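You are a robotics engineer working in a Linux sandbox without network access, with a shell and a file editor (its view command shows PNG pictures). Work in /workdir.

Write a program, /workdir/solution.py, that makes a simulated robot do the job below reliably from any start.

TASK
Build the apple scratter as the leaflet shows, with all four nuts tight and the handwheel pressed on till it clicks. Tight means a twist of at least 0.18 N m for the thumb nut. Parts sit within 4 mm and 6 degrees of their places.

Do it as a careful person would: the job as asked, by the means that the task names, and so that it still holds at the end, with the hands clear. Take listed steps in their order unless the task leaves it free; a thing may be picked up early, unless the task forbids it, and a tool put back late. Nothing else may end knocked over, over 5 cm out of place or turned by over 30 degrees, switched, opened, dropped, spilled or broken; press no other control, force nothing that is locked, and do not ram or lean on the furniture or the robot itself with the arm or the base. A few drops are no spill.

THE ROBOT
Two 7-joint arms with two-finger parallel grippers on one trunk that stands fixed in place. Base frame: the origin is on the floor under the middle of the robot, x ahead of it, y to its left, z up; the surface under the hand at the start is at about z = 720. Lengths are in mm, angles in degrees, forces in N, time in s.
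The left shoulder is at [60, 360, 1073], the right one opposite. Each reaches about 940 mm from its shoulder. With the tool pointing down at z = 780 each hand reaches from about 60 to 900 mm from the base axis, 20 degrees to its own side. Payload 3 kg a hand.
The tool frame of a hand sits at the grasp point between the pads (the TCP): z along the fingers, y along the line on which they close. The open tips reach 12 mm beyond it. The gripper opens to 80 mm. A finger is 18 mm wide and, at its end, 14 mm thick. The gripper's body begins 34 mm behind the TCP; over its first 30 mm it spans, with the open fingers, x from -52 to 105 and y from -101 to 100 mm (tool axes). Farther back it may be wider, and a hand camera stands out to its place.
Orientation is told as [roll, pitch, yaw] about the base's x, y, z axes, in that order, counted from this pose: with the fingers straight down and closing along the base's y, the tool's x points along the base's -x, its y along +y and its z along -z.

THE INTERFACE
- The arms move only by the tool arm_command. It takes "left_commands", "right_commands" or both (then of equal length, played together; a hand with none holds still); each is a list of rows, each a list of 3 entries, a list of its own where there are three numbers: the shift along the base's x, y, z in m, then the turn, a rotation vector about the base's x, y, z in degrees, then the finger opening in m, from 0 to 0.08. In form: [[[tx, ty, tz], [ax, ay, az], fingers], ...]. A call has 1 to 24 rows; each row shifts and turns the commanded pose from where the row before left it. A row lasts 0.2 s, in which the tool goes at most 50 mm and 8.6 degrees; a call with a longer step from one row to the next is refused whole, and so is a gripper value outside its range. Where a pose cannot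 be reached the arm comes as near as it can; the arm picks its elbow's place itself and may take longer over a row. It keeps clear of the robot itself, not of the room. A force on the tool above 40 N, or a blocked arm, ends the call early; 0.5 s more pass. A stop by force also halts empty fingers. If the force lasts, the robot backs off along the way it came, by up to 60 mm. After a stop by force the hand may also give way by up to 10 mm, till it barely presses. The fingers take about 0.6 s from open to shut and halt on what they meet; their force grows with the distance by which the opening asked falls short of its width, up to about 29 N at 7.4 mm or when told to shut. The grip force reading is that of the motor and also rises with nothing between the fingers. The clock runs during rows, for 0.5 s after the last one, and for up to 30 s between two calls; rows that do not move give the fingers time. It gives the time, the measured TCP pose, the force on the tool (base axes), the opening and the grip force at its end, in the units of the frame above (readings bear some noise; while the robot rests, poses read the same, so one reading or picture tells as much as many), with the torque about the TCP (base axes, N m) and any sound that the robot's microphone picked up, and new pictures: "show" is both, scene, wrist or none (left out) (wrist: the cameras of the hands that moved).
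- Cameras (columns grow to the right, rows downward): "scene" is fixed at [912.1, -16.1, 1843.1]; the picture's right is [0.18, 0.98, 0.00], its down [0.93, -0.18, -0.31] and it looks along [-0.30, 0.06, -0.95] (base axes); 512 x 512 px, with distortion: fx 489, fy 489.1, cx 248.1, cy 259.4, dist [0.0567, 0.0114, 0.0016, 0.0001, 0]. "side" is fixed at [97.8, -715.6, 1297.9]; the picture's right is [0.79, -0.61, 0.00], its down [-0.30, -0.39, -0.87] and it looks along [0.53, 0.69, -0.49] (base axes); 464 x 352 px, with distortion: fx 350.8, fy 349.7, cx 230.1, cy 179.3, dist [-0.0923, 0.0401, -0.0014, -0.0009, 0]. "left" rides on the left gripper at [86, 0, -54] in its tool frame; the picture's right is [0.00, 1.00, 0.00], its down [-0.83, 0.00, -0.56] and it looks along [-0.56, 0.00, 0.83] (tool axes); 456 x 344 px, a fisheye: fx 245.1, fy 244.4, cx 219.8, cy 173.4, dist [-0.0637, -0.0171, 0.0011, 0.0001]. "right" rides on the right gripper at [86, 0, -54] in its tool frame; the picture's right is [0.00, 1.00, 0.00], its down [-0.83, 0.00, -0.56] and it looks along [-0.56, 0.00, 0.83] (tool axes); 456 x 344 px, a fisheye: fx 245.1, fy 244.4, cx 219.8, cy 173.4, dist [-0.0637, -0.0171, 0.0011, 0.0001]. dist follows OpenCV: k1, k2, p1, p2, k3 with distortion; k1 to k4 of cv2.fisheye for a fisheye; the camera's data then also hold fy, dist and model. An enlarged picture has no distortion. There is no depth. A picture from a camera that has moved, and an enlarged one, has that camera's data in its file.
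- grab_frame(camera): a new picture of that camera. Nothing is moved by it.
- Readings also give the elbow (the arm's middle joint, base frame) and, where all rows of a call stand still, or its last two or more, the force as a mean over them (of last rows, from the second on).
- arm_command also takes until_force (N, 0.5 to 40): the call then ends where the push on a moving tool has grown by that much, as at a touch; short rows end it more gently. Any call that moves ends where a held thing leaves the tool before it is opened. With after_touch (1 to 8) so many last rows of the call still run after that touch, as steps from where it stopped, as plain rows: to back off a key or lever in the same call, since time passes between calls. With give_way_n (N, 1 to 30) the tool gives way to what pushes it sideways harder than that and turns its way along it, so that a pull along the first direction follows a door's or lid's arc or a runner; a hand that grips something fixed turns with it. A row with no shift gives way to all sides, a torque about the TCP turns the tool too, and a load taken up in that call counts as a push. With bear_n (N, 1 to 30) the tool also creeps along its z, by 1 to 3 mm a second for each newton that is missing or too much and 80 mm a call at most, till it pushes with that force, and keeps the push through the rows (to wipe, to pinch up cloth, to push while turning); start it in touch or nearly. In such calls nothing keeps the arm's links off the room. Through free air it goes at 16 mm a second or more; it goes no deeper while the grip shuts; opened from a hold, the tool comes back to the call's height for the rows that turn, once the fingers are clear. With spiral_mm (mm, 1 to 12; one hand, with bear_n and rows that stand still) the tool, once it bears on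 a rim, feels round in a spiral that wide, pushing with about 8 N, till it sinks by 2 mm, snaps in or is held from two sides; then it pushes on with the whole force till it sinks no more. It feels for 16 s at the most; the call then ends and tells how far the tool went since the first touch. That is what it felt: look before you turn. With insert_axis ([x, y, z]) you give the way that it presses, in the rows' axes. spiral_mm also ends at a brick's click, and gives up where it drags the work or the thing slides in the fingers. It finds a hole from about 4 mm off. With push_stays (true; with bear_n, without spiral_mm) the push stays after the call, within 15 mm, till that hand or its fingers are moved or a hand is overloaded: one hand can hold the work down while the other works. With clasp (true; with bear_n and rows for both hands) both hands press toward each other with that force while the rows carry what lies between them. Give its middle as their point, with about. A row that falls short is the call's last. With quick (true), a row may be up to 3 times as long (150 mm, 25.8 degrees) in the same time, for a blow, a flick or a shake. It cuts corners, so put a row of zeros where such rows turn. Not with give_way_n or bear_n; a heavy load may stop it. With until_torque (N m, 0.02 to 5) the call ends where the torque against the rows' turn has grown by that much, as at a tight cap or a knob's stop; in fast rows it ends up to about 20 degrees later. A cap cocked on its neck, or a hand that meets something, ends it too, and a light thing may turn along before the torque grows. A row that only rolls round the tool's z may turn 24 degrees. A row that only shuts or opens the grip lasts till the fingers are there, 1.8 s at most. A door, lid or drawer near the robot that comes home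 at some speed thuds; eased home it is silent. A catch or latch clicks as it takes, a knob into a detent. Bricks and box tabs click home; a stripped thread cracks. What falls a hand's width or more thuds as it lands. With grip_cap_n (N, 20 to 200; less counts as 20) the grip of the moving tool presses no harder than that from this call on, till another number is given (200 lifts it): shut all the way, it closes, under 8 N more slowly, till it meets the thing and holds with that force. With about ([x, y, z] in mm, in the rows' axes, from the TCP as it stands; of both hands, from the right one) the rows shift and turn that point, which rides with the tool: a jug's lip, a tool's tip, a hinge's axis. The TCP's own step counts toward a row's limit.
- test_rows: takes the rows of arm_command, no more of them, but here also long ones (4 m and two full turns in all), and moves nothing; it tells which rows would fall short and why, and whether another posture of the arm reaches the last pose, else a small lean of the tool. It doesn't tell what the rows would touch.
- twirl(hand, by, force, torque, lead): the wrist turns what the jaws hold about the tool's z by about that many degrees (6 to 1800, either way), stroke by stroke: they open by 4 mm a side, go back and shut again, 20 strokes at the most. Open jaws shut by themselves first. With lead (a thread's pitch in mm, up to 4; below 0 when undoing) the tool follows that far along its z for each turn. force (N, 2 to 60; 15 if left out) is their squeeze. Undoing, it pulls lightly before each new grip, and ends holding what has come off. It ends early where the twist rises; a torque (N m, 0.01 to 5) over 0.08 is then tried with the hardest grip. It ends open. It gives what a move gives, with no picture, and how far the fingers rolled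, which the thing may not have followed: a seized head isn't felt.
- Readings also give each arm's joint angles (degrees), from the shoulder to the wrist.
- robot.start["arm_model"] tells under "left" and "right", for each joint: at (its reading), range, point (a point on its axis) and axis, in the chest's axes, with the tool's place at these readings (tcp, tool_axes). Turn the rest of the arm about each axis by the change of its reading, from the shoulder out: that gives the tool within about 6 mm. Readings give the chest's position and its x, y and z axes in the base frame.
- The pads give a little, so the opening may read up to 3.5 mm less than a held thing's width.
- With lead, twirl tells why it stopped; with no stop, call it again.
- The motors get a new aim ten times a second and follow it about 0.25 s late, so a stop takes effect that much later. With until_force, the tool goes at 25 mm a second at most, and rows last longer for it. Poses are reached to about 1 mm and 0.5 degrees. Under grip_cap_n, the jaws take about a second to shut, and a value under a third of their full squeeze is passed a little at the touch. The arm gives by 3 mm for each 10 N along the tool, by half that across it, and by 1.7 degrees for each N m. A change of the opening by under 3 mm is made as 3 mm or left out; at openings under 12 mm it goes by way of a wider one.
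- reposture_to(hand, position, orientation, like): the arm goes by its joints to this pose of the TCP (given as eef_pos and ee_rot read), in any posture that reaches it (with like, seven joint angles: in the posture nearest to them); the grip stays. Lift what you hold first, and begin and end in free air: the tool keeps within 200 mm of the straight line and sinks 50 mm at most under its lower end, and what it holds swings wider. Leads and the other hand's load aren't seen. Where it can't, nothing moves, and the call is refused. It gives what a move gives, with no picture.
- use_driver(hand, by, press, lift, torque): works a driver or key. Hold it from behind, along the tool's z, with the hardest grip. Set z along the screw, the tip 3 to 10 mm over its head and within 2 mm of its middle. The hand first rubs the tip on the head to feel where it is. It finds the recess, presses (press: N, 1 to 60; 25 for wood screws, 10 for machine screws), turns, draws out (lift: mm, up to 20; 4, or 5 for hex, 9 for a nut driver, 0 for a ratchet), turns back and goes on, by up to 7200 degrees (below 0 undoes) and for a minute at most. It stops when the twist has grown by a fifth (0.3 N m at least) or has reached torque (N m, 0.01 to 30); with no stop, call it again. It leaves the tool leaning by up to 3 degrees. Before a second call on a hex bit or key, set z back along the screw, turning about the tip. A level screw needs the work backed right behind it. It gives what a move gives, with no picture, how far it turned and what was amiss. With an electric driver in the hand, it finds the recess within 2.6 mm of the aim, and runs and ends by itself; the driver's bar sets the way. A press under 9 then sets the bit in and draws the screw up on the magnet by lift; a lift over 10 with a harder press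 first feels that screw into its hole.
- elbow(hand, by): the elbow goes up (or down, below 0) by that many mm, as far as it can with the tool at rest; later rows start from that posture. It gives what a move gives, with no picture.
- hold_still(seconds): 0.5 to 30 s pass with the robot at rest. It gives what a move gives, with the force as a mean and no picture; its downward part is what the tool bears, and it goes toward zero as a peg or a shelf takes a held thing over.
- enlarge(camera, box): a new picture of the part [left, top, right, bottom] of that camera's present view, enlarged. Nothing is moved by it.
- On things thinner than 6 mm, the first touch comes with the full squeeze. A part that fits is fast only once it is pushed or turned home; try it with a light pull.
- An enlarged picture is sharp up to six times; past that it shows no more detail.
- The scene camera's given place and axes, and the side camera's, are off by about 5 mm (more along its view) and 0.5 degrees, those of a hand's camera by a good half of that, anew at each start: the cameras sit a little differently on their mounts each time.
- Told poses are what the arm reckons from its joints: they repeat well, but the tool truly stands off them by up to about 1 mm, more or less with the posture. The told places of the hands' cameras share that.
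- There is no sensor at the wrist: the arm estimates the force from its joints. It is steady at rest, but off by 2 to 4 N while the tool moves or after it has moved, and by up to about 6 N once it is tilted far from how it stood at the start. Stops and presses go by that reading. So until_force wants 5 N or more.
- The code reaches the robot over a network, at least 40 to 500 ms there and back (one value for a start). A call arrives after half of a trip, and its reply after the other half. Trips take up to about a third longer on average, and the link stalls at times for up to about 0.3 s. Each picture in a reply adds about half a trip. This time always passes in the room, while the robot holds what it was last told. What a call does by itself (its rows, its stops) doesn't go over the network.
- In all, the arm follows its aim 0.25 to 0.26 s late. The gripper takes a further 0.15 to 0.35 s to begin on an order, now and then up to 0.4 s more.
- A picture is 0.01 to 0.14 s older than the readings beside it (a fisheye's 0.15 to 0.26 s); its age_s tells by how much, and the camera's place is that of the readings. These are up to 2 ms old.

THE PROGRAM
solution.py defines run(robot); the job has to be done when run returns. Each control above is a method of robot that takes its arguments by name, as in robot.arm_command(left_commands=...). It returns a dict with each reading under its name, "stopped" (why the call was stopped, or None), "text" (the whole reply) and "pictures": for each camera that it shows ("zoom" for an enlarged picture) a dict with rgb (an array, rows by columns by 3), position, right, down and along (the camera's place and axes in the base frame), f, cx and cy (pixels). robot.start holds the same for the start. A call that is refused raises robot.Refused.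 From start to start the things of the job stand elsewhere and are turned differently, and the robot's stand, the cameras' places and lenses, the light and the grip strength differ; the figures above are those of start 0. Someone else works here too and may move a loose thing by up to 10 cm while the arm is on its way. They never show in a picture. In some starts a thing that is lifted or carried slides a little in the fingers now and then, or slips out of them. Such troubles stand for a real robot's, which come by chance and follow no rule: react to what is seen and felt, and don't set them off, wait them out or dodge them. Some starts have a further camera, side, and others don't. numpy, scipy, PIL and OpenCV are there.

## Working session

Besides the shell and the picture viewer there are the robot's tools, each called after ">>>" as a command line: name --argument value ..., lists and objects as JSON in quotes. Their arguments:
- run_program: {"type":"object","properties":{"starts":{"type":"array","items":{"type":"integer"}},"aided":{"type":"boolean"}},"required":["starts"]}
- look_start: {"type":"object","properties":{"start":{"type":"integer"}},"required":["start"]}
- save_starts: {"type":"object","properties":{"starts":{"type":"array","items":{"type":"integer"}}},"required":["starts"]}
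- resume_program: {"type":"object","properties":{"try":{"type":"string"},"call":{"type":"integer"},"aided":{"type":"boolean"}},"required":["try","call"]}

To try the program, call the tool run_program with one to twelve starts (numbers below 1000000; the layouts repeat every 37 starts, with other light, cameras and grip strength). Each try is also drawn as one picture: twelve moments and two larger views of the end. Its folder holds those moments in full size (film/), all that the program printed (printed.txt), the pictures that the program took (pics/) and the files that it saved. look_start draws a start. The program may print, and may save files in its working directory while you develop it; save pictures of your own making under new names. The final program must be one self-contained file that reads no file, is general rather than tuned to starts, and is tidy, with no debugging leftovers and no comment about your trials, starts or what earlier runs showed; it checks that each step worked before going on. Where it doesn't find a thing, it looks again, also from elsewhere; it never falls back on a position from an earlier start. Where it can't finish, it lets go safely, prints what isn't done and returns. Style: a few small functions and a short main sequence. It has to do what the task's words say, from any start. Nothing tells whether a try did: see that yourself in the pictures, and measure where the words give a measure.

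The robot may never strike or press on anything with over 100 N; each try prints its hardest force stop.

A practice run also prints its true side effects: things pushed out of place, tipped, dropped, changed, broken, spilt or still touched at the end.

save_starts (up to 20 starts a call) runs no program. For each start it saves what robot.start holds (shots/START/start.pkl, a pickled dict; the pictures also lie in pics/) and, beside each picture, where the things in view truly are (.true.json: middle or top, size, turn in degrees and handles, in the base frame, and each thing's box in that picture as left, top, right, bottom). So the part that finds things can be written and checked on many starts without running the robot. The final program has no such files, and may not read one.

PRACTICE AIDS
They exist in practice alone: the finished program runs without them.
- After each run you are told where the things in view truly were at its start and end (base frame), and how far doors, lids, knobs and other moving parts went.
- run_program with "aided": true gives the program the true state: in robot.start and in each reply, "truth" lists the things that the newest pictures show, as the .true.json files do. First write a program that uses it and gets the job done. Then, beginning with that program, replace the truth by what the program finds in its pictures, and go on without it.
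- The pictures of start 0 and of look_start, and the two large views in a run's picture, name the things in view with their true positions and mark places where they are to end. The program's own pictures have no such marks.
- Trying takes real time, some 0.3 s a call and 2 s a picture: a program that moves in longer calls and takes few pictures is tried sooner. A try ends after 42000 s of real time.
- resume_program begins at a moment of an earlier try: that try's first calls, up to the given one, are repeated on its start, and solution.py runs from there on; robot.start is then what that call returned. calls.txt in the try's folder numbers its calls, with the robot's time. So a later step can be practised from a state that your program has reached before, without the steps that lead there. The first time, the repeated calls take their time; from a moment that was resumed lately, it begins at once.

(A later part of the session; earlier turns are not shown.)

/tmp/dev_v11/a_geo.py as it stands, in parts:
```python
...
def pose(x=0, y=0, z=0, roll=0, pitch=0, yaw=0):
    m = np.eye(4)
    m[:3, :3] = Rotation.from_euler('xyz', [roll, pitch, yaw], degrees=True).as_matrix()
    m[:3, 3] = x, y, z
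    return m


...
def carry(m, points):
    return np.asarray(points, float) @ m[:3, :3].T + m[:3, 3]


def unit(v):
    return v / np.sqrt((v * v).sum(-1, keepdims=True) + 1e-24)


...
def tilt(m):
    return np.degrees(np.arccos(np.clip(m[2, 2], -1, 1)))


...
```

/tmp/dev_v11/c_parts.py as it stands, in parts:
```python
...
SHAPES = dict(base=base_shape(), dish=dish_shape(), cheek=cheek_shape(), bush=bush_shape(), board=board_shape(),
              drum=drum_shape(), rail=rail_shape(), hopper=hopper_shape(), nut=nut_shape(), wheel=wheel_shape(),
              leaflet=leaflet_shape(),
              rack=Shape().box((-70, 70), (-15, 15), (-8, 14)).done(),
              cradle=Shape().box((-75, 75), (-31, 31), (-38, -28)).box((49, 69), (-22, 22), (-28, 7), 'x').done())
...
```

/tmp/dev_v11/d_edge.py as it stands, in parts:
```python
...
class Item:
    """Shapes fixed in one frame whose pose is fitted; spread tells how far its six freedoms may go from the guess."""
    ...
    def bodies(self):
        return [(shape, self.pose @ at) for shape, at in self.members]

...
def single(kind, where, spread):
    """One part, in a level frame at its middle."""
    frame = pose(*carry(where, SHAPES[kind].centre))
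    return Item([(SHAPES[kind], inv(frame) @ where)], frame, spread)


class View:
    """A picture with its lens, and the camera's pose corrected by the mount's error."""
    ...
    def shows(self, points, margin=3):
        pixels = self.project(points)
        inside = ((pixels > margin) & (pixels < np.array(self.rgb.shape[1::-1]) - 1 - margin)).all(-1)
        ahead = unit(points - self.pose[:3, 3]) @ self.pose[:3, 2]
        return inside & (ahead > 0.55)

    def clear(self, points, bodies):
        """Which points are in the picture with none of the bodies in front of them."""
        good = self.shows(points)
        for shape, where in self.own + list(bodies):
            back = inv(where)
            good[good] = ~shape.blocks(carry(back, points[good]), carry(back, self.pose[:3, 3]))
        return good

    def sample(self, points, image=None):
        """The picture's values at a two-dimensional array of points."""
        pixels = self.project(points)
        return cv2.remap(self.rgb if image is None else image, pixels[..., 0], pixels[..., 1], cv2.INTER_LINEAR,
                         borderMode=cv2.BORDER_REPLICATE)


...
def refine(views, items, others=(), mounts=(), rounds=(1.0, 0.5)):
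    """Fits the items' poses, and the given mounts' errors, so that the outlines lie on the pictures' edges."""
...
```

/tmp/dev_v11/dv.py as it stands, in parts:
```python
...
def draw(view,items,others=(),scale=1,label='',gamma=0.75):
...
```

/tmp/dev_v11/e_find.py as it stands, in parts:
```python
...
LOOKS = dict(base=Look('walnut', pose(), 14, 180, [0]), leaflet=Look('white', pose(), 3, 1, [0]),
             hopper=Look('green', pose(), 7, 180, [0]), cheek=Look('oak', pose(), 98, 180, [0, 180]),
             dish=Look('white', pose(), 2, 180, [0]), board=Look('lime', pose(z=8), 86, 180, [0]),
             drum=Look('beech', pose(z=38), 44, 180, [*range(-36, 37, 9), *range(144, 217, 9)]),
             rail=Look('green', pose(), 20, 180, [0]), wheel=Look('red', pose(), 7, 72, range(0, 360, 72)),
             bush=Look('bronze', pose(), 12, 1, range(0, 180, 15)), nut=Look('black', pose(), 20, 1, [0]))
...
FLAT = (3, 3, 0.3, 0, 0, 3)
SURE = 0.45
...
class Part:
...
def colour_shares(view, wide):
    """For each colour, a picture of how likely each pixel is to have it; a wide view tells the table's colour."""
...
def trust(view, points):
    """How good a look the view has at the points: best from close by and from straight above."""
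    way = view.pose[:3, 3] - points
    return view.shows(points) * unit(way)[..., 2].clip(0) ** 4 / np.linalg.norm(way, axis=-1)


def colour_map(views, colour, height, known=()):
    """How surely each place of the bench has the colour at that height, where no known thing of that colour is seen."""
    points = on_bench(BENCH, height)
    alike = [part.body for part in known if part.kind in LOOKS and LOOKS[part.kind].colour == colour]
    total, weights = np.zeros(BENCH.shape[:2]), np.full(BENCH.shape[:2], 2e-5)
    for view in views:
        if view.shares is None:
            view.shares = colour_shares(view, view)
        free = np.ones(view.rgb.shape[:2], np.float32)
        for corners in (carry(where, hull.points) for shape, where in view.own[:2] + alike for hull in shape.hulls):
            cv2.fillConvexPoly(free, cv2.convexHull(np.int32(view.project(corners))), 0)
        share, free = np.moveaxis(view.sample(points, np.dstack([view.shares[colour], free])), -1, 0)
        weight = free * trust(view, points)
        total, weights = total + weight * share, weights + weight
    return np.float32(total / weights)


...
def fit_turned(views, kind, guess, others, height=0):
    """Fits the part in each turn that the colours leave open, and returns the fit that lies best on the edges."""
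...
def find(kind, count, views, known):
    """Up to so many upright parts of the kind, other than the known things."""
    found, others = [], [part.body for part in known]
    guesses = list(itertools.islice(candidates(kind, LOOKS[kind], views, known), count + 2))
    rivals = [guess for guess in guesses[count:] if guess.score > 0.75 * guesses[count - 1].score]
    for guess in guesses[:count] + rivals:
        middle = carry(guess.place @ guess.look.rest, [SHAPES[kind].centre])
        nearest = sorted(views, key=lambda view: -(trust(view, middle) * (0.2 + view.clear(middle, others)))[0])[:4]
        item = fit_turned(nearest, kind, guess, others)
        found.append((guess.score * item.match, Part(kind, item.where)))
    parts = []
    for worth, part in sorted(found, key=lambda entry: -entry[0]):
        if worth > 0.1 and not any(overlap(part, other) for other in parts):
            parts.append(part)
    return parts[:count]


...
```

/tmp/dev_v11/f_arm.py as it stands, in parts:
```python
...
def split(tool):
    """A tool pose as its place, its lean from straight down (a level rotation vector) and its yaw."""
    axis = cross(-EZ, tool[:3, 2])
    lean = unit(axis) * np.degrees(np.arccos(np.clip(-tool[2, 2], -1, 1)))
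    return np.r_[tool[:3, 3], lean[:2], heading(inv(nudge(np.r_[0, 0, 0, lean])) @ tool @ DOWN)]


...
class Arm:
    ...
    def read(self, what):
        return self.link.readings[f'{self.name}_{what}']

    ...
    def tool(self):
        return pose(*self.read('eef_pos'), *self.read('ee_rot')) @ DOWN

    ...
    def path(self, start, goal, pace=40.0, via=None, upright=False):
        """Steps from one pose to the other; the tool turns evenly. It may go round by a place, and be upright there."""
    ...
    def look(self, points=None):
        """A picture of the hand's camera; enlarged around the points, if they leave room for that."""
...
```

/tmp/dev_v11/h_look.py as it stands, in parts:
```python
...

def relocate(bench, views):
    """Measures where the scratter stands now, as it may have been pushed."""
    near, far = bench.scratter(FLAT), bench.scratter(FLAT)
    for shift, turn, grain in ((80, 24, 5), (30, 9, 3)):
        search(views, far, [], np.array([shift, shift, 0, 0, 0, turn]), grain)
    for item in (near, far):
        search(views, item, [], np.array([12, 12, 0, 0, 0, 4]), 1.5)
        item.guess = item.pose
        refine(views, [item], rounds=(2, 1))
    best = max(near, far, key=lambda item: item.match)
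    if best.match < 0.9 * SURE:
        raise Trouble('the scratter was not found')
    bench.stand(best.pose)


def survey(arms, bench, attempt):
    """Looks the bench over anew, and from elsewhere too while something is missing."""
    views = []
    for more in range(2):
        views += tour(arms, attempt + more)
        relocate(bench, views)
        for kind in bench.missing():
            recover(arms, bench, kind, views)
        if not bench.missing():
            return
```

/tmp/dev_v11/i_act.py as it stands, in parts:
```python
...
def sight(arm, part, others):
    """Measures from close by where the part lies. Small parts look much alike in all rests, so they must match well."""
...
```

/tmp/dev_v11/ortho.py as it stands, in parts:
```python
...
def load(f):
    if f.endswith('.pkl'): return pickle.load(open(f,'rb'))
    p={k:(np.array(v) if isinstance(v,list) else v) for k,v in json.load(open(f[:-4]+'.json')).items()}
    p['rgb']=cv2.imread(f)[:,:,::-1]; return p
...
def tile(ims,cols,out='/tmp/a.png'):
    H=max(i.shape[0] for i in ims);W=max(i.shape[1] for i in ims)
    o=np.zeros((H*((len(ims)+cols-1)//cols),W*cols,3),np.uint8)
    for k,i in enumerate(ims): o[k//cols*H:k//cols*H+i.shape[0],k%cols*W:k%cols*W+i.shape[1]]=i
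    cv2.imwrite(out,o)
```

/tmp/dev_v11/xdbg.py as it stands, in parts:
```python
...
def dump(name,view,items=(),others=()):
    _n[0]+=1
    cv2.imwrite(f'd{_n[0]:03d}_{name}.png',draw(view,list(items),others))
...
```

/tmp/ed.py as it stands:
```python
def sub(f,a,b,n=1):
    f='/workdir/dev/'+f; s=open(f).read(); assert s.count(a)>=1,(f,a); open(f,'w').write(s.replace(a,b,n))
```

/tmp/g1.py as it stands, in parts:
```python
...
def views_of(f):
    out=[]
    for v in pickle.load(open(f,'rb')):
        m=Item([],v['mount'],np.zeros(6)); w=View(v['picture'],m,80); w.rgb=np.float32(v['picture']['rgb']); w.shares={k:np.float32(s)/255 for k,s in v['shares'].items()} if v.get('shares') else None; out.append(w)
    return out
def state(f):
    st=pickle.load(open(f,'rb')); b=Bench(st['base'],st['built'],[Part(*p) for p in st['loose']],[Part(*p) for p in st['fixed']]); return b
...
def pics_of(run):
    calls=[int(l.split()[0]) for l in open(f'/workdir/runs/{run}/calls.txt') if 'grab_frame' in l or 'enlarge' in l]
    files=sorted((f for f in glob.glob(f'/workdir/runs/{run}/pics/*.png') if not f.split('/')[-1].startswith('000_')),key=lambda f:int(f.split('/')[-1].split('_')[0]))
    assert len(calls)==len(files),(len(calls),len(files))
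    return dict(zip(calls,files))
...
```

```bash
cd /workdir; cat dev/dv.py | head -40; cat > /tmp/v1.py <<'EOF'
exec(open('/tmp/g1.py').read().split("if sys.argv[0]")[0]); 
import random
def metrics(part, views, others):
    middle = carry(part.pose, [part.shape.centre])
    nearest = sorted(views, key=lambda view: -(trust(view, middle) * (0.2 + view.clear(middle, others)))[0])[:4]
    skin = carry(part.pose, part.shape.skin); shares=[[]]; per=[]
    for view in nearest:
        if view.shares is None: view.shares = colour_shares(view, view)
        seen = view.clear(skin + unit(view.pose[:3, 3] - skin), others + [part.body])
        s=view.sample(skin[None], view.shares[LOOKS[part.kind].colour])[0][seen]; shares.append(s)
    s=np.concatenate(shares)
    item = single(part.kind, part.pose, FLAT)
    refine(nearest, [item], others, rounds=(1.5, 1.0))
    return (s.mean() if len(s) else np.nan), len(s)/len(skin), item.match, item.seen, np.linalg.norm((item.where-part.pose)[:2,3])
files=sorted(glob.glob('/workdir/runs/0[3-5]*/views_*.pkl'))
byrun={}
for f in files: byrun.setdefault(f.split('/')[-2],[]).append(f)
rng=random.Random(0); k=int(sys.argv[1]); out=[]
for run,fs in list(byrun.items())[k::2]:
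    for f in rng.sample(fs,min(2,len(fs))):
        sf=f.replace('views_','state_')
        if not os.path.exists(sf): continue
        b=state(sf); v=views_of(f)[:8]
        for p in b.loose:
            o=b.bodies(but=p); row=[f,p.kind,p.pose[:3,3].round(),round(tilt(p.pose))]
            for d in (0,15,40):
                a=rng.uniform(0,360); q=Part(p.kind,pose(*(d*pose(yaw=a)[:2,0]))@p.pose)
                row.append(metrics(q,v,o))
            out.append(row)
pickle.dump(out,open(f'/tmp/v1_{k}.pkl','wb')); print(len(out))
EOF
(timeout 560 python3 /tmp/v1.py 0 & timeout 560 python3 /tmp/v1.py 1; wait) 2>&1 | tail
```

```text
import glob,pickle,json,sys,time,os
for _f in sorted(glob.glob('/workdir/dev/[a-w]_*.py')): exec(compile(open(_f).read(),_f,'exec'))
np.set_printoptions(suppress=True,precision=2,linewidth=200)
def load(f):
    if f.endswith('.pkl'): return pickle.load(open(f,'rb'))
    p={k:(np.array(v) if isinstance(v,list) else v) for k,v in json.load(open(f[:-4]+'.json')).items()}
    p['rgb']=cv2.imread(f)[:,:,::-1]; return p
def tile(ims,cols,out='/tmp/a.png'):
    H=max(i.shape[0] for i in ims);W=max(i.shape[1] for i in ims)
    o=np.zeros((H*((len(ims)+cols-1)//cols),W*cols,3),np.uint8)
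    for k,i in enumerate(ims): o[k//cols*H:k//cols*H+i.shape[0],k%cols*W:k%cols*W+i.shape[1]]=i
    cv2.imwrite(out,o)
def draw(view,items,others=(),scale=1,label='',gamma=0.75):
    im=(255*(view.rgb[:,:,::-1]/255)**gamma).astype(np.uint8).copy()
    if scale!=1: im=cv2.resize(im,None,fx=scale,fy=scale,interpolation=cv2.INTER_CUBIC)
    for e in gather([view],items,others,2):
        w=e.nearest(np.zeros(e.count),max(0.4,e.pixel))[1]
        for q,k in zip((view.project(e.points)+.5)*scale-.5,w):
            cv2.circle(im,(int(q[0]*16),int(q[1]*16)),14,(255,255,0) if k>.4 else (255,0,255),-1,cv2.LINE_AA,4)
    cv2.putText(im,label,(3,14),0,.45,(0,255,255))
    return im
def ortho(view,frame,half,size=540,grid=10,label='',gamma=0.7):
    s=size/(2*half); u=(np.arange(size)+.5)/s-half
    U,V=np.meshgrid(u,-u)
    im=view.sample(carry(frame,np.dstack([U,V,0*U])))[:,:,::-1]
    im=np.clip(255*(im/255.)**gamma,0,255).astype(np.uint8).copy()
    for g in np.arange(-(half//grid)*grid,half+1,grid):
        for g2 in np.arange(-(half//grid)*grid,half+1,grid):
            cv2.circle(im,(int((g+half)*s),int((g2+half)*s)),1,(255,255,0) if g and g2 else (255,0,255),-1)
        if g%(2*grid)==0:
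            cv2.putText(im,'%d'%g,(int((g+half)*s)-8,size-3),0,.35,(0,255,255)); cv2.putText(im,'%d'%g,(0,int((half-g)*s)+3),0,.35,(0,255,255))
    cv2.putText(im,label,(30,14),0,.5,(0,0,255))
    return im
def show(m): return '(%.1f %.1f %.1f | %.2f %.2f %.2f)'%(*m[:3,3],*Rotation.from_matrix(m[:3,:3]).as_euler('xyz',degrees=True))
316
401
```

```bash
cd /workdir; cat > /tmp/v2.py <<'EOF'
import pickle,numpy as np
np.set_printoptions(suppress=True,precision=2,linewidth=200)
R=pickle.load(open('/tmp/v1_0.pkl','rb'))+pickle.load(open('/tmp/v1_1.pkl','rb'))
for kind in sorted({r[1] for r in R}):
    rs=[r for r in R if r[1]==kind]; print(kind,len(rs))
    for i,d in enumerate((0,15,40)):
        a=np.array([r[4+i] for r in rs],float); q=(0,3,10,50) if d==0 else (50,90,97,100)
        print('  d',d,'colour',np.nanpercentile(a[:,0],q),'match',np.percentile(a[:,2],q), 'seen',np.percentile(a[:,3],(0,10,50)),'moved',np.percentile(a[:,4],(50,90,100)))
for r in R:
    if r[4][2]<.5 or not r[4][0]>.3: print(r[0].split('runs/')[1],r[1],r[2],r[3],np.array(r[4]))
EOF
python3 /tmp/v2.py
```

```text
board 88
  d 0 colour [0.   0.19 0.31 0.54] match [0.22 0.47 0.59 0.72] seen [1.15 1.45 1.8 ] moved [0.49 1.01 4.39]
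  d 15 colour [0.4  0.54 0.66 0.83] match [0.39 0.52 0.56 0.59] seen [1.1  1.41 1.84] moved [3.02 4.86 7.14]
  d 40 colour [0.23 0.48 0.69 0.87] match [0.32 0.61 0.77 0.86] seen [0.19 1.24 1.8 ] moved [2.3  4.39 7.04]
bush 71
  d 0 colour [0.38 0.41 0.44 0.54] match [0.44 0.49 0.62 0.69] seen [0.43 1.29 1.81] moved [0.63 1.33 2.55]
  d 15 colour [0.33 0.4  0.43 0.45] match [0.36 0.46 0.49 0.6 ] seen [0.44 1.31 1.8 ] moved [3.32 5.46 8.74]
  d 40 colour [0.01 0.04 0.07 0.11] match [0.16 0.23 0.28 0.4 ] seen [0.72 1.32 1.81] moved [2.74 4.66 6.27]
cheek 54
  d 0 colour [0.4  0.42 0.44 0.54] match [0.29 0.58 0.71 0.77] seen [1.13 1.36 1.71] moved [0.56 0.97 5.25]
  d 15 colour [0.45 0.64 0.7  0.82] match [0.31 0.41 0.51 0.53] seen [1.08 1.22 1.7 ] moved [2.28 4.45 6.19]
  d 40 colour [0.35 0.53 0.59 0.64] match [0.29 0.39 0.41 0.49] seen [0.83 1.24 1.78] moved [2.09 3.85 6.77]
dish 19
  d 0 colour [0.44 0.47 0.51 0.64] match [0.53 0.54 0.57 0.69] seen [1.82 2.15 2.63] moved [0.77 1.36 2.51]
  d 15 colour [0.56 0.67 0.73 0.76] match [0.45 0.57 0.62 0.64] seen [1.49 2.08 2.55] moved [3.69 7.78 9.33]
  d 40 colour [0.45 0.5  0.57 0.65] match [0.21 0.32 0.4  0.4 ] seen [1.42 1.91 2.62] moved [3.6  7.02 8.07]
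drum 45
  d 0 colour [0.42 0.44 0.46 0.56] match [0.57 0.6  0.63 0.7 ] seen [1.17 1.45 1.95] moved [0.44 0.94 1.28]
  d 15 colour [0.48 0.54 0.56 0.61] match [0.38 0.47 0.49 0.53] seen [1.01 1.41 1.88] moved [2.63 4.82 6.38]
  d 40 colour [0.37 0.46 0.49 0.5 ] match [0.24 0.3  0.35 0.36] seen [1.08 1.65 2.05] moved [2.43 3.66 4.91]
hopper 55
  d 0 colour [0.56 0.63 0.67 0.77] match [0.59 0.6  0.62 0.67] seen [1.72 1.85 2.1 ] moved [0.3  1.19 2.32]
  d 15 colour [0.71 0.76 0.78 0.81] match [0.34 0.42 0.48 0.5 ] seen [1.45 1.82 2.12] moved [3.52 5.52 8.71]
  d 40 colour [0.58 0.63 0.65 0.66] match [0.2  0.27 0.3  0.3 ] seen [1.33 1.83 2.15] moved [2.16 4.74 7.7 ]
nut 225
  d 0 colour [0.   0.31 0.38 0.51] match [0.14 0.61 0.69 0.76] seen [0.8  1.45 1.96] moved [0.62 1.37 2.15]
  d 15 colour [0.29 0.37 0.4  0.45] match [0.27 0.34 0.4  0.48] seen [0.74 1.46 1.94] moved [ 2.2   3.89 10.35]
  d 40 colour [0.   0.01 0.04 0.24] match [0.13 0.22 0.27 0.42] seen [0.9  1.4  1.94] moved [2.45 4.37 7.8 ]
rail 106
  d 0 colour [0.45 0.49 0.56 0.67] match [0.36 0.65 0.72 0.82] seen [0.63 1.58 2.31] moved [0.53 1.84 3.61]
  d 15 colour [0.5  0.68 0.72 0.78] match [0.36 0.72 0.74 0.79] seen [0.65 1.52 2.34] moved [4.02 7.22 8.48]
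  d 40 colour [0.08 0.49 0.54 0.64] match [0.24 0.47 0.6  0.68] seen [0.39 1.49 2.24] moved [2.72 5.8  7.96]
wheel 54
  d 0 colour [0.7  0.71 0.72 0.77] match [0.59 0.62 0.64 0.68] seen [1.15 1.64 2.39] moved [0.48 1.08 1.65]
  d 15 colour [0.45 0.5  0.54 0.6 ] match [0.41 0.46 0.47 0.5 ] seen [1.16 1.63 2.38] moved [2.61 3.83 5.42]
  d 40 colour [0.36 0.41 0.45 0.49] match [0.27 0.32 0.33 0.36] seen [0.82 1.5  2.35] moved [1.48 2.36 3.23]
030_start119/views_318.pkl board [550. 210. 728.] 0 [0.2  1.21 0.81 1.33 0.07]
032_start2/views_446.pkl bush [ 492. -287.  720.] 0 [0.44 2.21 0.5  2.16 0.75]
032_start2/views_546.pkl bush [ 523. -108.  720.] 0 [0.44 2.15 0.47 1.76 0.33]
035_start200/views_1404.pkl board [650. 309. 728.] 0 [0.28 1.68 0.52 1.4  1.67]
035_start200/views_1174.pkl board [650. 309. 728.] 0 [0.28 1.78 0.56 1.69 4.12]
035_start206/views_796.pkl nut [342.  40. 720.] 0 [0.   1.52 0.14 1.29 2.06]
035_start206/views_519.pkl bush [405. -67. 720.] 0 [0.44 2.01 0.44 1.97 0.74]
035_start206/views_519.pkl nut [342.  40. 720.] 0 [0.01 1.52 0.21 1.29 0.08]
035_start208/views_1904.pkl board [609. 175. 724.] 90 [0.89 1.89 0.39 2.31 4.39]
035_start208/views_486.pkl cheek [641. 200. 719.] 0 [0.47 2.01 0.29 2.45 2.99]
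035_start208/views_486.pkl board [600. 260. 727.] 0 [0.17 1.8  0.47 1.9  0.88]
035_start210/views_1332.pkl board [600. 210. 728.] 0 [0.21 1.58 0.6  1.15 3.5 ]
035_start210/views_1332.pkl nut [381.  41. 720.] 0 [0.2  2.04 0.32 2.01 1.81]
035_start210/views_1332.pkl cheek [466.  73. 730.] 90 [0.69 1.99 0.44 1.72 5.25]
035_start210/views_476.pkl board [600. 210. 728.] 0 [0.18 1.73 0.53 1.83 3.65]
049_start141/views_1109.pkl board [550. 300. 728.] 0 [0.76 1.21 0.48 1.95 3.6 ]
049_start141/views_1109.pkl nut [380. 361. 720.] 0 [0.3  2.2  0.77 2.11 0.63]
049_start141/views_804.pkl board [550. 260. 728.] 0 [0.   1.38 0.22 1.63 2.93]
032_start1/views_785.pkl bush [ 485. -285.  720.] 0 [0.38 2.07 0.49 1.82 1.46]
032_start3/views_234.pkl board [600. 259. 728.] 0 [0.24 1.32 0.85 1.42 0.93]
035_start203/views_89.pkl board [600. 360. 728.] 0 [0.3  1.56 0.75 1.9  0.97]
035_start211/views_693.pkl rail [420. -99. 720.] 0 [0.45 2.   0.36 2.58 1.87]
```

```bash
cd /workdir; cp -r dev /tmp/dev_v11_again 2>/dev/null; diff -r dev /tmp/dev_v11 && echo same; cat > /tmp/e1.py <<'EOF'
exec(open('/tmp/ed.py').read())
sub('e_find.py','''def colour_map(views''','''def best_views(views, point, others):
    return sorted(views, key=lambda view: -(trust(view, point[None]) * (0.2 + view.clear(point[None], others)))[0])[:4]


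def colour_map(views''')
sub('e_find.py','''        middle = carry(guess.place @ guess.look.rest, [SHAPES[kind].centre])
        nearest = sorted(views, key=lambda view: -(trust(view, middle) * (0.2 + view.clear(middle, others)))[0])[:4]
        item = fit_turned(nearest, kind, guess, others)
''','''        middle = carry(guess.place @ guess.look.rest, SHAPES[kind].centre)
        item = fit_turned(best_views(views, middle, others), kind, guess, others)
''')
sub('h_look.py','''def survey(arms, bench, attempt):''','''def still_there(part, views, others):
    """Whether the part's outline lies on the pictures' edges, as far as it is in sight."""
    item = single(part.kind, part.pose, FLAT)
    refine(best_views(views, item.pose[:3, 3], others), [item], others, rounds=(1.5, 1))
    return item.match > SURE + 0.05 or item.seen < 0.3


def survey(arms, bench, attempt):''')
sub('h_look.py','''        relocate(bench, views)
''','''        relocate(bench, views)
        bench.loose = [part for part in bench.loose if more or still_there(part, views, bench.bodies(but=part))]
''')
EOF
python3 /tmp/e1.py; cat /tmp/ed.py; cat build.sh; for s in 152 158; do cat runs/059_start$s/printed.txt | cut -c1-220; done; ls runs | grep start126; 
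```

```text
same
def sub(f,a,b,n=1):
    f='/workdir/dev/'+f; s=open(f).read(); assert s.count(a)>=1,(f,a); open(f,'w').write(s.replace(a,b,n))
#!/bin/bash
# build.sh [extra files]: concatenates the modules
cd /workdir; cat dev/[a-w]_*.py "$@" > solution.py; python3 -m py_compile solution.py
Trouble: the left hand was stopped: stopped in row 12 (left hand): the held thing left the tool; the commanded pose is now the measured one
Trouble: the nut could not be twisted: the force on the tool changed by as much as was asked; the commanded pose is now the measured one
Trouble: the scratter is not where it was
The scratter is built.
Trouble: the right hand was stopped: stopped in row 6 (right hand): the held thing left the tool; the commanded pose is now the measured one
Trouble: the right hand was stopped: stopped in row 23 (right hand): the held thing left the tool; the commanded pose is now the measured one
The scratter is built.
038_start126
039_start126
042_start126
046_start126
047_start126
048_start126
```

```bash
cd /workdir; for r in 038 039 042 046 047 048; do echo == $r; cat runs/${r}_start126/printed.txt | cut -c1-200 | uniq -c | head -12; [ -f runs/${r}_start126/log.txt ] && grep -E "DRAG|RAKE|STAGE|FOUND|TROUBLE|BEST" runs/${r}_start126/log.txt | cut -c1-260 | head -14; done
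```

```text
== 038
      1 Trouble: the hand does not get at the nut
      1 Trouble: the wheel is not where it was
      1 Trouble: the nut does not get tight
     16 Trouble: no way to take a nut to its place
      1 Not done: nut, wheel
== 039
      1 {'stopped': 'the grip shut on nothing', 'text': 'time_s: 1657.2\nleft_eef_pos: [400.6, 480.4, 1080.3]\nleft_ee_rot: [-0.2, 0.0, 0.0]\nleft_force: [1.3, 1.0, 0.6]\nleft_mean force: [1.29, 1.06, 0.55]\n
      1 0 1659.4 the jaws are shut, and hold nothing [745.6, 5.8, 906.0] [-0.4, -0.2, -141.1] [-0.1, -2.0, 0.7] [0.13, 0.02, 0.02] time_s: 1659.4
      1 1 1661.7 the jaws are shut, and hold nothing [745.6, 5.8, 906.0] [-0.4, -0.2, -141.1] [-0.1, -2.1, 0.6] [0.14, 0.02, 0.02] time_s: 1661.7
      1 2 1663.9 the jaws are shut, and hold nothing [745.6, 5.8, 906.0] [-0.4, -0.2, -141.1] [-0.1, -2.0, 0.7] [0.13, 0.03, 0.02] time_s: 1663.9
      1 3 1666.2 the jaws are shut, and hold nothing [745.6, 5.8, 906.0] [-0.4, -0.2, -141.1] [-0.1, -2.0, 0.8] [0.13, 0.03, 0.01] time_s: 1666.2
      1 4 1668.4 the jaws are shut, and hold nothing [745.6, 5.8, 906.0] [-0.4, -0.2, -141.1] [-0.2, -2.0, 0.8] [0.13, 0.02, 0.01] time_s: 1668.4
      1 5 1670.6 the jaws are shut, and hold nothing [745.6, 5.8, 906.0] [-0.4, -0.2, -141.1] [-0.1, -2.0, 0.8] [0.13, 0.02, 0.02] time_s: 1670.6
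      1 6 1672.8 the jaws are shut, and hold nothing [745.6, 5.8, 906.0] [-0.4, -0.2, -141.1] [0.0, -1.9, 0.6] [0.12, 0.03, 0.02] time_s: 1672.8
      1 7 1675.1 the jaws are shut, and hold nothing [745.6, 5.8, 906.0] [-0.4, -0.2, -141.1] [-0.1, -2.0, 0.8] [0.13, 0.02, 0.02] time_s: 1675.1
== 042
== 046
      1 None [859.4, 24.9, 762.6] [0.8, 29.6, 157.0] [3.3, -1.2, -1.7] [21.1, 79.3, 3.2, 45.5, -2.9, 25.7, -180.1] 79.5
== 047
      1 None [863.1, 22.2, 768.5] [0.7, 30.2, 156.8] [3.1, -1.7, -3.2] [21.1, 80.0, 3.4, 43.6, -3.3, 26.3, -180.1] 79.5
== 048
      1 None [861.6, 23.0, 765.3] [0.7, 30.2, 156.6] [3.5, -1.9, -2.6] [20.9, 79.9, 3.8, 44.3, -3.7, 25.7, -180.1] 79.5
```

View /workdir/runs/038_start126/film.png

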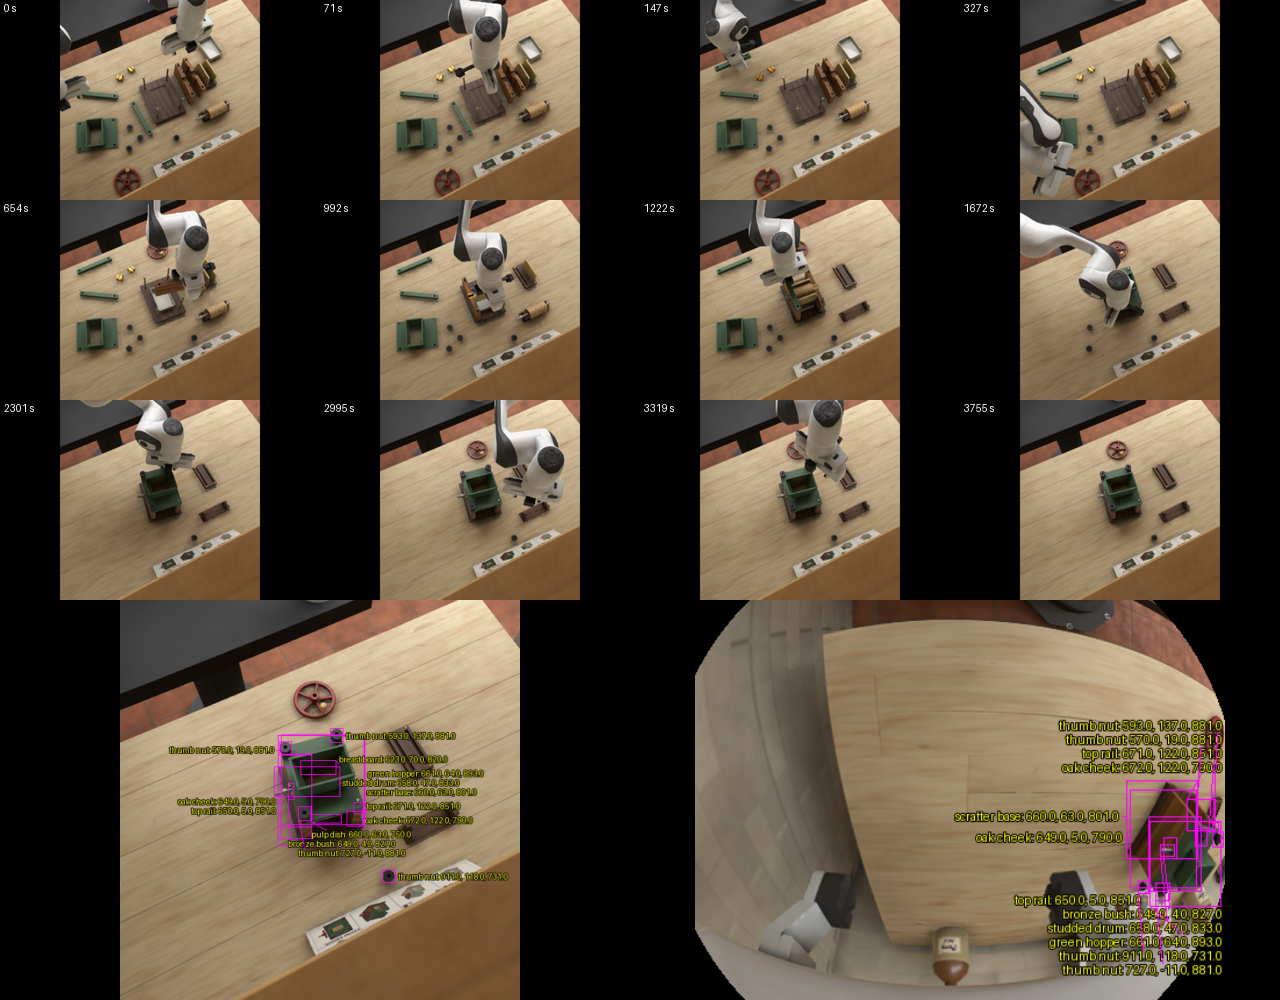

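```bash
cd /workdir; cat runs/0[2-5]*/printed.txt | cut -c1-90 | grep -E "^Trouble" | sed -E 's/stopped in row [0-9]+ \((left|right) hand\)//; s/(left|right) hand/hand/' | cut -c1-70 | sort | uniq -c | sort -rn | head -50; ./build.sh dev/xlog.py
```

```text
    119 Trouble: harness slip
     64 Trouble: no way to take a nut to its place
     48 Trouble: no way to take a cheek to its place
     46 Trouble: the hand was stopped: : the held thing left th
     46 Trouble: the hand does not get at the nut
     45 Trouble: the board does not go in
     41 Trouble: the hand was stopped: : the held thing left the 
     39 Trouble: the hand falls short
     39 Trouble: the cheek is not where it was
     36 Trouble: the nut is not where it was
     35 Trouble: no way to take a board to its place
     30 Trouble: the hand was stopped: : the held thing left t
     25 Trouble: the hand was stopped: : the held thing left the
     23 Trouble: the wheel is not where it was
     22 Trouble: no way to take a wheel to its place
     22 Trouble: no way to take a bush to its place
     18 Trouble: no way to take a drum to its place
     16 Trouble: the bush is not in the fingers
     11 Trouble: the drum is not where it was
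     11 Trouble: the board is not where it was
      9 Trouble: the fingertips do not get at the wheel
      8 Trouble: the hand does not get at the cheek
      8 Trouble: the dish is not where it was
      8 Trouble: no way to take a rail to its place
      7 Trouble: the rail has slid too far in the fingers
      7 Trouble: the hopper does not go in
      7 Trouble: no way to take a dish to its place
      6 Trouble: the rail is not where it was
      6 Trouble: the fingertips do not get at the cheek
      6 Trouble: the fingers missed the bush
      6 Trouble: the bush is not where it was
      5 Trouble: the hand was stopped: : the force on the tool pa
      5 Trouble: the hand does not get at the bush
      5 Trouble: the fingertips do not get at the board
      5 Trouble: the cheek has slid too far in the fingers
      4 Trouble: the nut is not on its rod
      4 Trouble: the fingers missed the nut
      4 Trouble: the bush has turned in the fingers
      3 Trouble: the scratter is not where it was
      3 Trouble: the nut has turned in the fingers
      3 Trouble: the hopper is not where it was
      3 Trouble: the hand was stopped: : the force on the tool 
      3 Trouble: the hand does not get at the dish
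      3 Trouble: the fingers missed the rail
      2 Trouble: the hand does not get at the rail
      2 Trouble: the fingers missed the cheek
      2 Trouble: the drum has turned too far in the fingers
      2 Trouble: the cheek has turned in the fingers
      2 Trouble: the board has slid too far in the fingers
      1 Trouble: the nut is not in the fingers
```

>>> run_program --starts '[156]'

```text
start 156: the program ran to its end; ended at 3260 s after 1226 calls; force stops 0; side effects: none; picture: runs/060_start156/film.png
truly, at the start (base frame, mm): scratter base middle [592.0, -75.0, 801.0], turned -92.0 degrees; pulp dish middle [610.0, 366.0, 735.0], turned -150.0 degrees; oak cheek middle [578.0, 65.0, 770.0], turned -79.0 degrees; top rail middle [357.0, -73.0, 731.0], turned 2.0 degrees; bronze bush middle [717.0, -261.0, 733.0], turned 11.0 degrees; oak cheek middle [589.0, 163.0, 770.0], turned 95.0 degrees; top rail middle [591.0, -257.0, 731.0], turned -90.0 degrees; bronze bush middle [310.0, -294.0, 733.0], turned 19.0 degrees; breast board middle [550.0, 250.0, 768.0], turned 0.0 degrees; breast board middle [550.0, 210.0, 768.0], turned 0.0 degrees; studded drum middle [741.0, 159.0, 758.0], turned 180.0 degrees; green hopper middle [635.0, -419.0, 751.0], turned 150.0 degrees; thumb nut middle [709.0, -206.0, 731.0], turned 135.0 degrees; thumb nut middle [755.0, -93.0, 731.0], turned -15.0 degrees; thumb nut middle [626.0, -211.0, 731.0], turned -9.0 degrees; thumb nut middle [781.0, -251.0, 731.0], turned 54.0 degrees
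truly, at the end (base frame, mm): scratter base middle [592.0, -75.0, 801.0], turned -94.0 degrees; pulp dish middle [592.0, -76.0, 750.0], turned 86.0 degrees; oak cheek middle [596.0, -15.0, 790.0], turned 85.0 degrees; top rail middle [597.0, -16.0, 851.0], turned 86.0 degrees; bronze bush middle [587.0, -135.0, 827.0], turned 85.0 degrees; oak cheek middle [587.0, -135.0, 790.0], turned -95.0 degrees; top rail middle [587.0, -135.0, 851.0], turned 86.0 degrees; bronze bush middle [597.0, -14.0, 827.0], turned 85.0 degrees; breast board middle [554.0, -72.0, 820.0], turned -95.0 degrees; breast board middle [630.0, -77.0, 820.0], turned 85.0 degrees; studded drum middle [590.0, -92.0, 833.0], turned 175.0 degrees; green hopper middle [592.0, -75.0, 893.0], turned -94.0 degrees; thumb nut middle [516.0, -9.0, 881.0], turned 146.0 degrees; thumb nut middle [676.0, -21.0, 881.0], turned -92.0 degrees; thumb nut middle [507.0, -129.0, 881.0], turned 51.0 degrees; thumb nut middle [667.0, -141.0, 881.0], turned 146.0 degrees
Trouble: the right hand was stopped: stopped in row 17 (right hand): the held thing left the tool; the commanded pose is now the measured one
Trouble: the left hand was stopped: stopped in row 4 (left hand): the held thing left the tool; the commanded pose is now the measured one
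Trouble: the left hand was stopped: stopped in row 7 (left hand): the held thing left the tool; the commanded pose is now the measured one
The scratter is built.
```

```bash
cd /workdir; grep -E "STAGE|FIT|FOUND|TROUBLE|BEST|GUESS|DRAG" runs/060_start156/log.txt | cut -c1-250 | head -70
```

```text
[55 104s] FOUND [] built 0 base (591.8 -74.7 718.4 | -0.0 -0.0 -92.2) hopper(635,-419,150) cheek(588,162,95) cheek(577,64,-79) dish(611,365,30) board(550,210,0) board(550,250,-0) drum(741,174,-90) rail(591,-257,90) rail(357,-73,2) wheel(910,-374,46) 
[55 104s] STAGE nut right score 10.5 from (753.9 -93.7 719.8 | 0.0 -0.0 0.0) tool (756.8 -94.5 742.2 | 0.0 10.0 -15.0) open 38 l10 o0 c0 t0 to (380.1 140.1 720.0 | 0.0 0.0 0.0)
[72 174s] TROUBLE in travel the right hand was stopped: stopped in row 17 (right hand): the held thing left the tool; the commanded pose is now the measured one
[97 227s] GUESSES nut 0.68(641,-78,20,180) 0.63(644,-78,20,90) 0.60(644,-81,20,67) 0.51(644,-81,20,0) 0.36(707,-30,0,67) 0.30(704,-27,0,180) 0.28(704,-105,0,67)
[110 260s] BEST nut (641.9 -81.9 735.1 | 0.0 -0.0 0.0) m=0.56/1.47
[110 260s] FOUND [] built 0 base (592.1 -75.1 718.6 | 0.0 0.0 -92.1) hopper(635,-419,150) cheek(588,162,95) cheek(577,64,-79) dish(611,365,30) board(550,210,0) board(550,250,-0) drum(741,174,-90) rail(591,-257,90) rail(357,-73,2) wheel(910,-374,46) b
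[110 260s] STAGE nut right score 9.2 from (708.2 -205.3 719.9 | -0.0 -0.0 -0.0) tool (709.7 -207.9 742.2 | 8.0 -10.0 120.0) open 38 l-10 o0 c-8 t0 to (380.0 139.9 720.0 | 0.0 0.0 -135.0)
[136 349s] STAGE bush right score 8.6 from (717.3 -260.5 719.3 | -0.0 -0.0 11.0) tool (720.2 -259.9 743.7 | -0.0 10.0 11.0) open 44 l10 o0 c0 t0 to (420.0 -100.0 720.0 | 0.0 0.0 90.0)
[162 420s] STAGE nut right score 8.5 from (625.5 -210.0 719.9 | -0.0 -0.0 -0.0) tool (627.0 -215.8 743.8 | -8.0 30.0 -75.0) open 38 l30 o0 c8 t0 to (440.1 -359.9 720.0 | 0.0 0.0 0.0)
[184 484s] STAGE bush right score 7.5 from (309.8 -293.0 719.5 | -0.0 0.0 18.8) tool (311.7 -298.7 745.4 | -0.0 40.0 -71.2) open 38 l40 o0 c0 t0 to (400.0 -480.0 720.0 | 0.0 0.0 0.0)
[211 560s] STAGE nut left score 7.2 from (641.9 -81.9 735.1 | 0.0 -0.0 0.0) tool (641.9 -81.9 760.1 | 0.0 0.0 -90.0) open 38 l0 o0 c0 t0 to (720.0 480.1 720.0 | 0.0 0.0 45.0)
[241 641s] STAGE wheel right score 6.2 from (910.0 -373.8 719.4 | -0.0 -0.0 46.3) tool (905.0 -370.5 747.3 | -0.0 30.0 146.3) open 40 l30 o0 c0 t0 to (398.8 -258.8 720.0 | 0.0 0.0 -45.0)
[267 711s] FIT dish left score 6.4 from (610.7 364.8 719.7 | -0.0 0.0 30.3) tool (635.2 404.6 744.7 | -0.0 -0.0 -59.7) open 24 l0 o0 c0 t0 to (592.1 -75.1 733.6 | 0.0 0.0 87.9)
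[312 812s] FIT cheek right score 8.1 from (577.3 64.0 719.2 | -0.0 0.0 -78.8) tool (554.7 59.6 807.2 | 0.0 0.0 11.2) open 30 l0 o0 c0 t0 to (594.3 -14.7 738.5 | 0.0 0.0 87.7)
[360 923s] FIT cheek right score 7.5 from (588.2 161.8 719.1 | -0.0 -0.0 95.3) tool (565.3 159.7 807.1 | 0.0 -0.0 5.3) open 30 l0 o0 c0 t0 to (590.1 -134.6 738.5 | 0.0 0.0 -92.2)
[420 1055s] FIT bush left score 5.9 from (420.7 -100.3 719.8 | 0.0 0.0 89.8) tool (420.7 -100.3 742.8 | -0.0 0.0 -0.2) open 38 l0 o0 c0 t0 to (588.6 -134.3 812.5 | 0.0 0.0 -92.7)
[440 1106s] TROUBLE in travel the left hand was stopped: stopped in row 4 (left hand): the held thing left the tool; the commanded pose is now the measured one
[465 1150s] GUESSES bush 0.78(422,-99,0,0) 0.70(422,-96,0,180) 0.66(422,-96,0,90) 0.64(422,-96,0,90) 0.40(589,-135,93,0) 0.40(594,-15,93,0) 0.20(419,-117,0,90)
[477 1183s] BEST bush (420.6 -98.8 720.0 | 0.0 0.0 87.7) m=0.69/1.72
[477 1183s] FOUND [] built 3 base (591.4 -74.8 718.6 | 0.0 0.0 -92.6) hopper(635,-419,150) board(550,210,0) board(550,250,-0) drum(741,174,-90) rail(591,-257,90) rail(357,-73,2) nut(779,-250,-0) nut(381,140,-135) nut(439,-359,0) bush(400,-479,0) nut(
[477 1183s] FIT bush left score 5.9 from (420.6 -98.8 720.0 | 0.0 0.0 87.7) tool (420.6 -98.8 743.0 | -0.0 0.0 -2.3) open 38 l0 o0 c0 t0 to (588.7 -134.7 812.6 | 0.0 0.0 -92.6)
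[489 1244s] TROUBLE in pick the left hand was stopped: stopped in row 7 (left hand): the held thing left the tool; the commanded pose is now the measured one
[515 1300s] GUESSES bush 0.72(422,-96,0,0) 0.61(425,-96,0,180) 0.57(428,-96,0,90) 0.53(428,-96,0,90) 0.40(589,-135,93,0) 0.40(594,-15,93,0) 0.39(707,-453,7,90)
[529 1340s] BEST bush (420.8 -95.8 720.0 | 0.0 0.0 88.1) m=0.69/1.72
[529 1340s] FOUND [] built 3 base (591.5 -75.2 718.7 | 0.0 0.0 -92.6) hopper(635,-419,150) board(550,210,0) board(550,250,-0) drum(741,174,-90) rail(591,-257,90) rail(357,-73,2) nut(779,-250,-0) nut(381,140,-135) nut(439,-359,0) bush(400,-479,0) nut(
[529 1340s] FIT bush left score 5.9 from (420.8 -95.8 720.0 | 0.0 0.0 88.1) tool (420.8 -95.8 743.0 | -0.0 0.0 -1.9) open 38 l0 o0 c0 t0 to (588.7 -135.1 812.7 | 0.0 0.0 -92.6)
[577 1476s] FIT bush right score 3.4 from (400.3 -479.3 719.9 | -0.0 0.0 0.1) tool (400.3 -479.3 742.9 | 0.0 0.0 90.1) open 38 l0 o0 c0 t0 to (594.1 -14.9 812.7 | 0.0 0.0 -92.4)
[627 1588s] FIT board right score 8.2 from (550.5 210.1 727.5 | 0.0 0.0 0.1) tool (550.5 210.1 797.5 | 0.0 0.0 0.1) open 22 l0 o0 c0 t0 to (629.3 -76.8 778.5 | 0.0 0.0 87.2)
[663 1666s] FIT board left score 6.1 from (550.4 249.9 727.6 | 0.0 -0.0 -0.1) tool (550.4 249.9 797.6 | 0.0 -0.0 -0.1) open 22 l0 o0 c0 t0 to (553.7 -73.6 778.8 | 0.0 0.0 -92.6)
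[709 1767s] FIT drum left score 10.5 from (740.7 173.9 757.4 | -0.0 0.0 -90.1) tool (740.5 70.9 757.4 | -10.0 0.0 -90.1) open 30 l0 o0 c0 t0 to (591.6 -74.7 831.6 | -10.0 0.0 -92.6)
[747 1849s] FIT rail right score 4.9 from (591.2 -256.9 719.0 | -0.0 0.0 89.7) tool (647.2 -257.2 734.0 | 0.0 0.0 179.7) open 32 l0 o0 c0 t0 to (588.7 -135.1 838.5 | 0.0 0.0 -92.7)
[792 1950s] FIT rail left score 4.9 from (357.1 -73.5 719.0 | -0.0 -0.0 1.8) tool (358.9 -129.5 734.0 | 0.0 -0.0 -88.2) open 32 l0 o0 c0 t0 to (593.8 -14.7 838.7 | 0.0 0.0 87.7)
[833 2039s] FIT hopper right score 6.7 from (635.3 -419.2 718.6 | -0.0 -0.0 150.3) tool (635.3 -419.2 768.6 | 0.0 0.0 -29.7) open 80 l0 o0 c0 t0 to (592.2 -75.7 860.5 | 0.0 0.0 87.4)
[879 2137s] FIT nut right score 9.0 from (779.5 -249.8 719.9 | -0.0 -0.0 -0.0) tool (779.5 -249.8 741.9 | -0.0 -0.0 30.0) open 38 l0 o0 c0 t0 to (669.0 -139.2 868.5 | 0.0 0.0 147.4)
[944 2366s] FIT nut right score 6.7 from (380.9 140.5 719.9 | 0.0 0.0 -135.0) tool (380.9 140.5 741.9 | -0.0 0.0 75.0) open 38 l0 o0 c0 t0 to (515.3 -11.0 868.5 | 0.0 0.0 -3.1)
[1010 2596s] FIT nut left score 7.9 from (719.4 479.6 719.9 | 0.0 0.0 45.0) tool (719.4 479.6 741.9 | -0.0 0.0 -15.0) open 38 l0 o0 c0 t0 to (675.5 -17.5 868.5 | 0.0 0.0 -152.9)
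[1086 2850s] FIT nut right score 3.7 from (439.4 -358.5 720.0 | 0.0 -0.0 0.0) tool (439.4 -358.5 742.0 | 0.0 -0.0 15.0) open 38 l0 o0 c0 t0 to (509.2 -129.6 868.5 | 0.0 0.0 26.1)
[1159 3099s] FIT wheel right score 3.6 from (399.5 -258.0 719.4 | -0.0 -0.0 -44.9) tool (399.5 -258.0 744.4 | -0.0 -0.0 -4.9) open 40 l0 o0 c0 t0 to (584.5 -164.1 831.5 | -90.0 45.0 175.7)
```

```bash
cd /workdir; cat > /tmp/v3.py <<'EOF'
exec(open('/tmp/g1.py').read().split("if sys.argv[0]")[0]); exec('def pics_of'+open('/tmp/g1.py').read().split('def pics_of')[1])
run='059_start156'; P=pics_of(run); T={int(l.split()[0]):float(l.split()[1]) for l in open(f'/workdir/runs/{run}/calls.txt')}
ims=[]
for c,f in P.items():
    if 190<T[c]<480:
        p=load(f); v=View(p); hp=Item([(SHAPES['hopper'],np.eye(4))],pose(635.3,-419.2,719,yaw=150.3),FLAT)
        print(c,T[c],f.split('/')[-1],v.tool[:3,3].round())
        if v.shows(hp.pose[None,:3,3])[0]: ims.append(cv2.resize(draw(v,[hp],label=f'{c} {T[c]:.0f}s'),(320,250)))
tile(ims[:20],5)
EOF
python3 /tmp/v3.py
```

```text
78 191.4 101_zoom.png [384. 141. 776.]
84 204.8 108_zoom.png [384. 141. 812.]
88 220.9 113_zoom.png [ 711. -207.  813.]
95 234.6 121_zoom.png [ 711. -208.  767.]
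103 254.2 130_zoom.png [424. -39. 775.]
109 266.6 137_zoom.png [424. -39. 811.]
115 285.7 144_zoom.png [ 721. -259.  814.]
124 304.0 154_zoom.png [ 720. -259.  769.]
132 328.0 163_zoom.png [398. 223. 777.]
138 340.6 170_zoom.png [398. 224. 813.]
144 367.5 177_zoom.png [ 627. -215.  814.]
150 378.8 184_zoom.png [ 628. -214.  769.]
154 389.7 188_zoom.png [ 447. -359.  776.]
159 399.3 194_zoom.png [ 447. -358.  827.]
164 411.5 199_left.png [ 410.  436. 1080.]
167 416.8 203_left.png [ 659.  429. 1079.]
169 420.3 205_left.png [ 659.  110. 1081.]
172 425.2 208_left.png [ 380.  111. 1081.]
176 437.7 212_right.png [ 410. -435. 1080.]
179 443.1 216_right.png [ 661. -428. 1080.]
181 446.6 218_right.png [ 661. -109. 1080.]
184 451.6 221_right.png [ 381. -110. 1080.]
187 468.1 225_right.png [ 417. -294. 1011.]
189 470.6 227_zoom.png [ 417. -294. 1011.]
191 475.7 229_right.png [ 412. -429. 1011.]
193 478.1 231_zoom.png [ 412. -429. 1011.]
```

View /tmp/a.png

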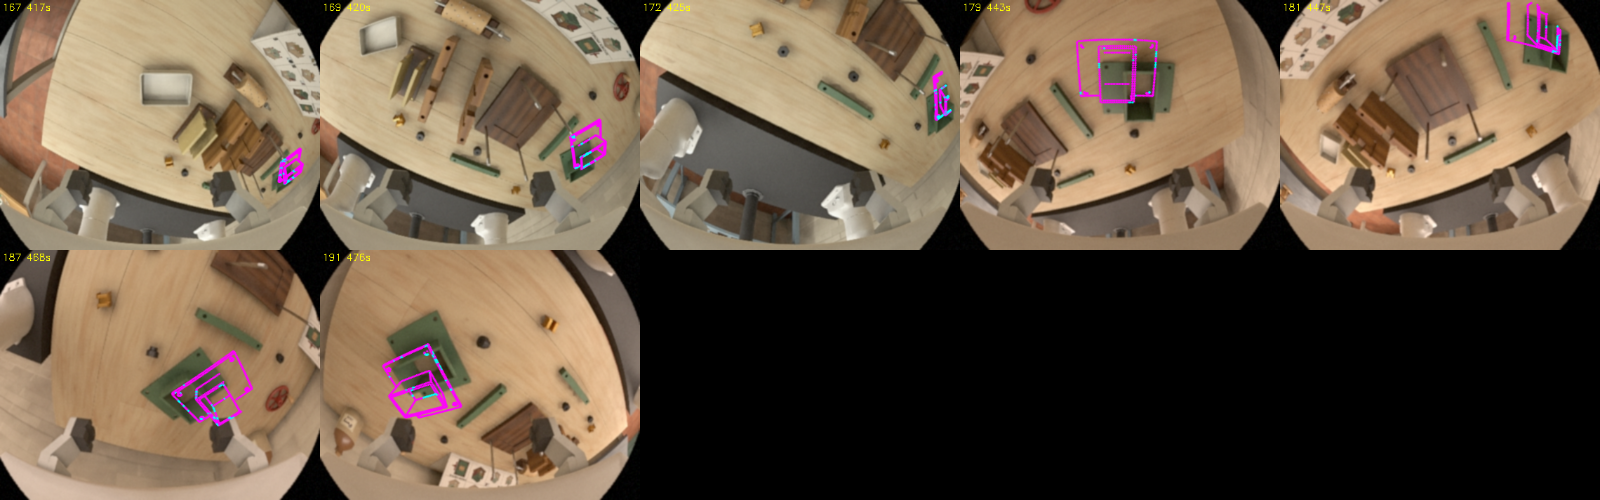

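>>> save_starts --starts '[156]'

```text
shots/156: start.pkl, pics/000_scene.true.json, pics/000_right.true.json, pics/000_left.true.json, pics/000_side.true.json
```

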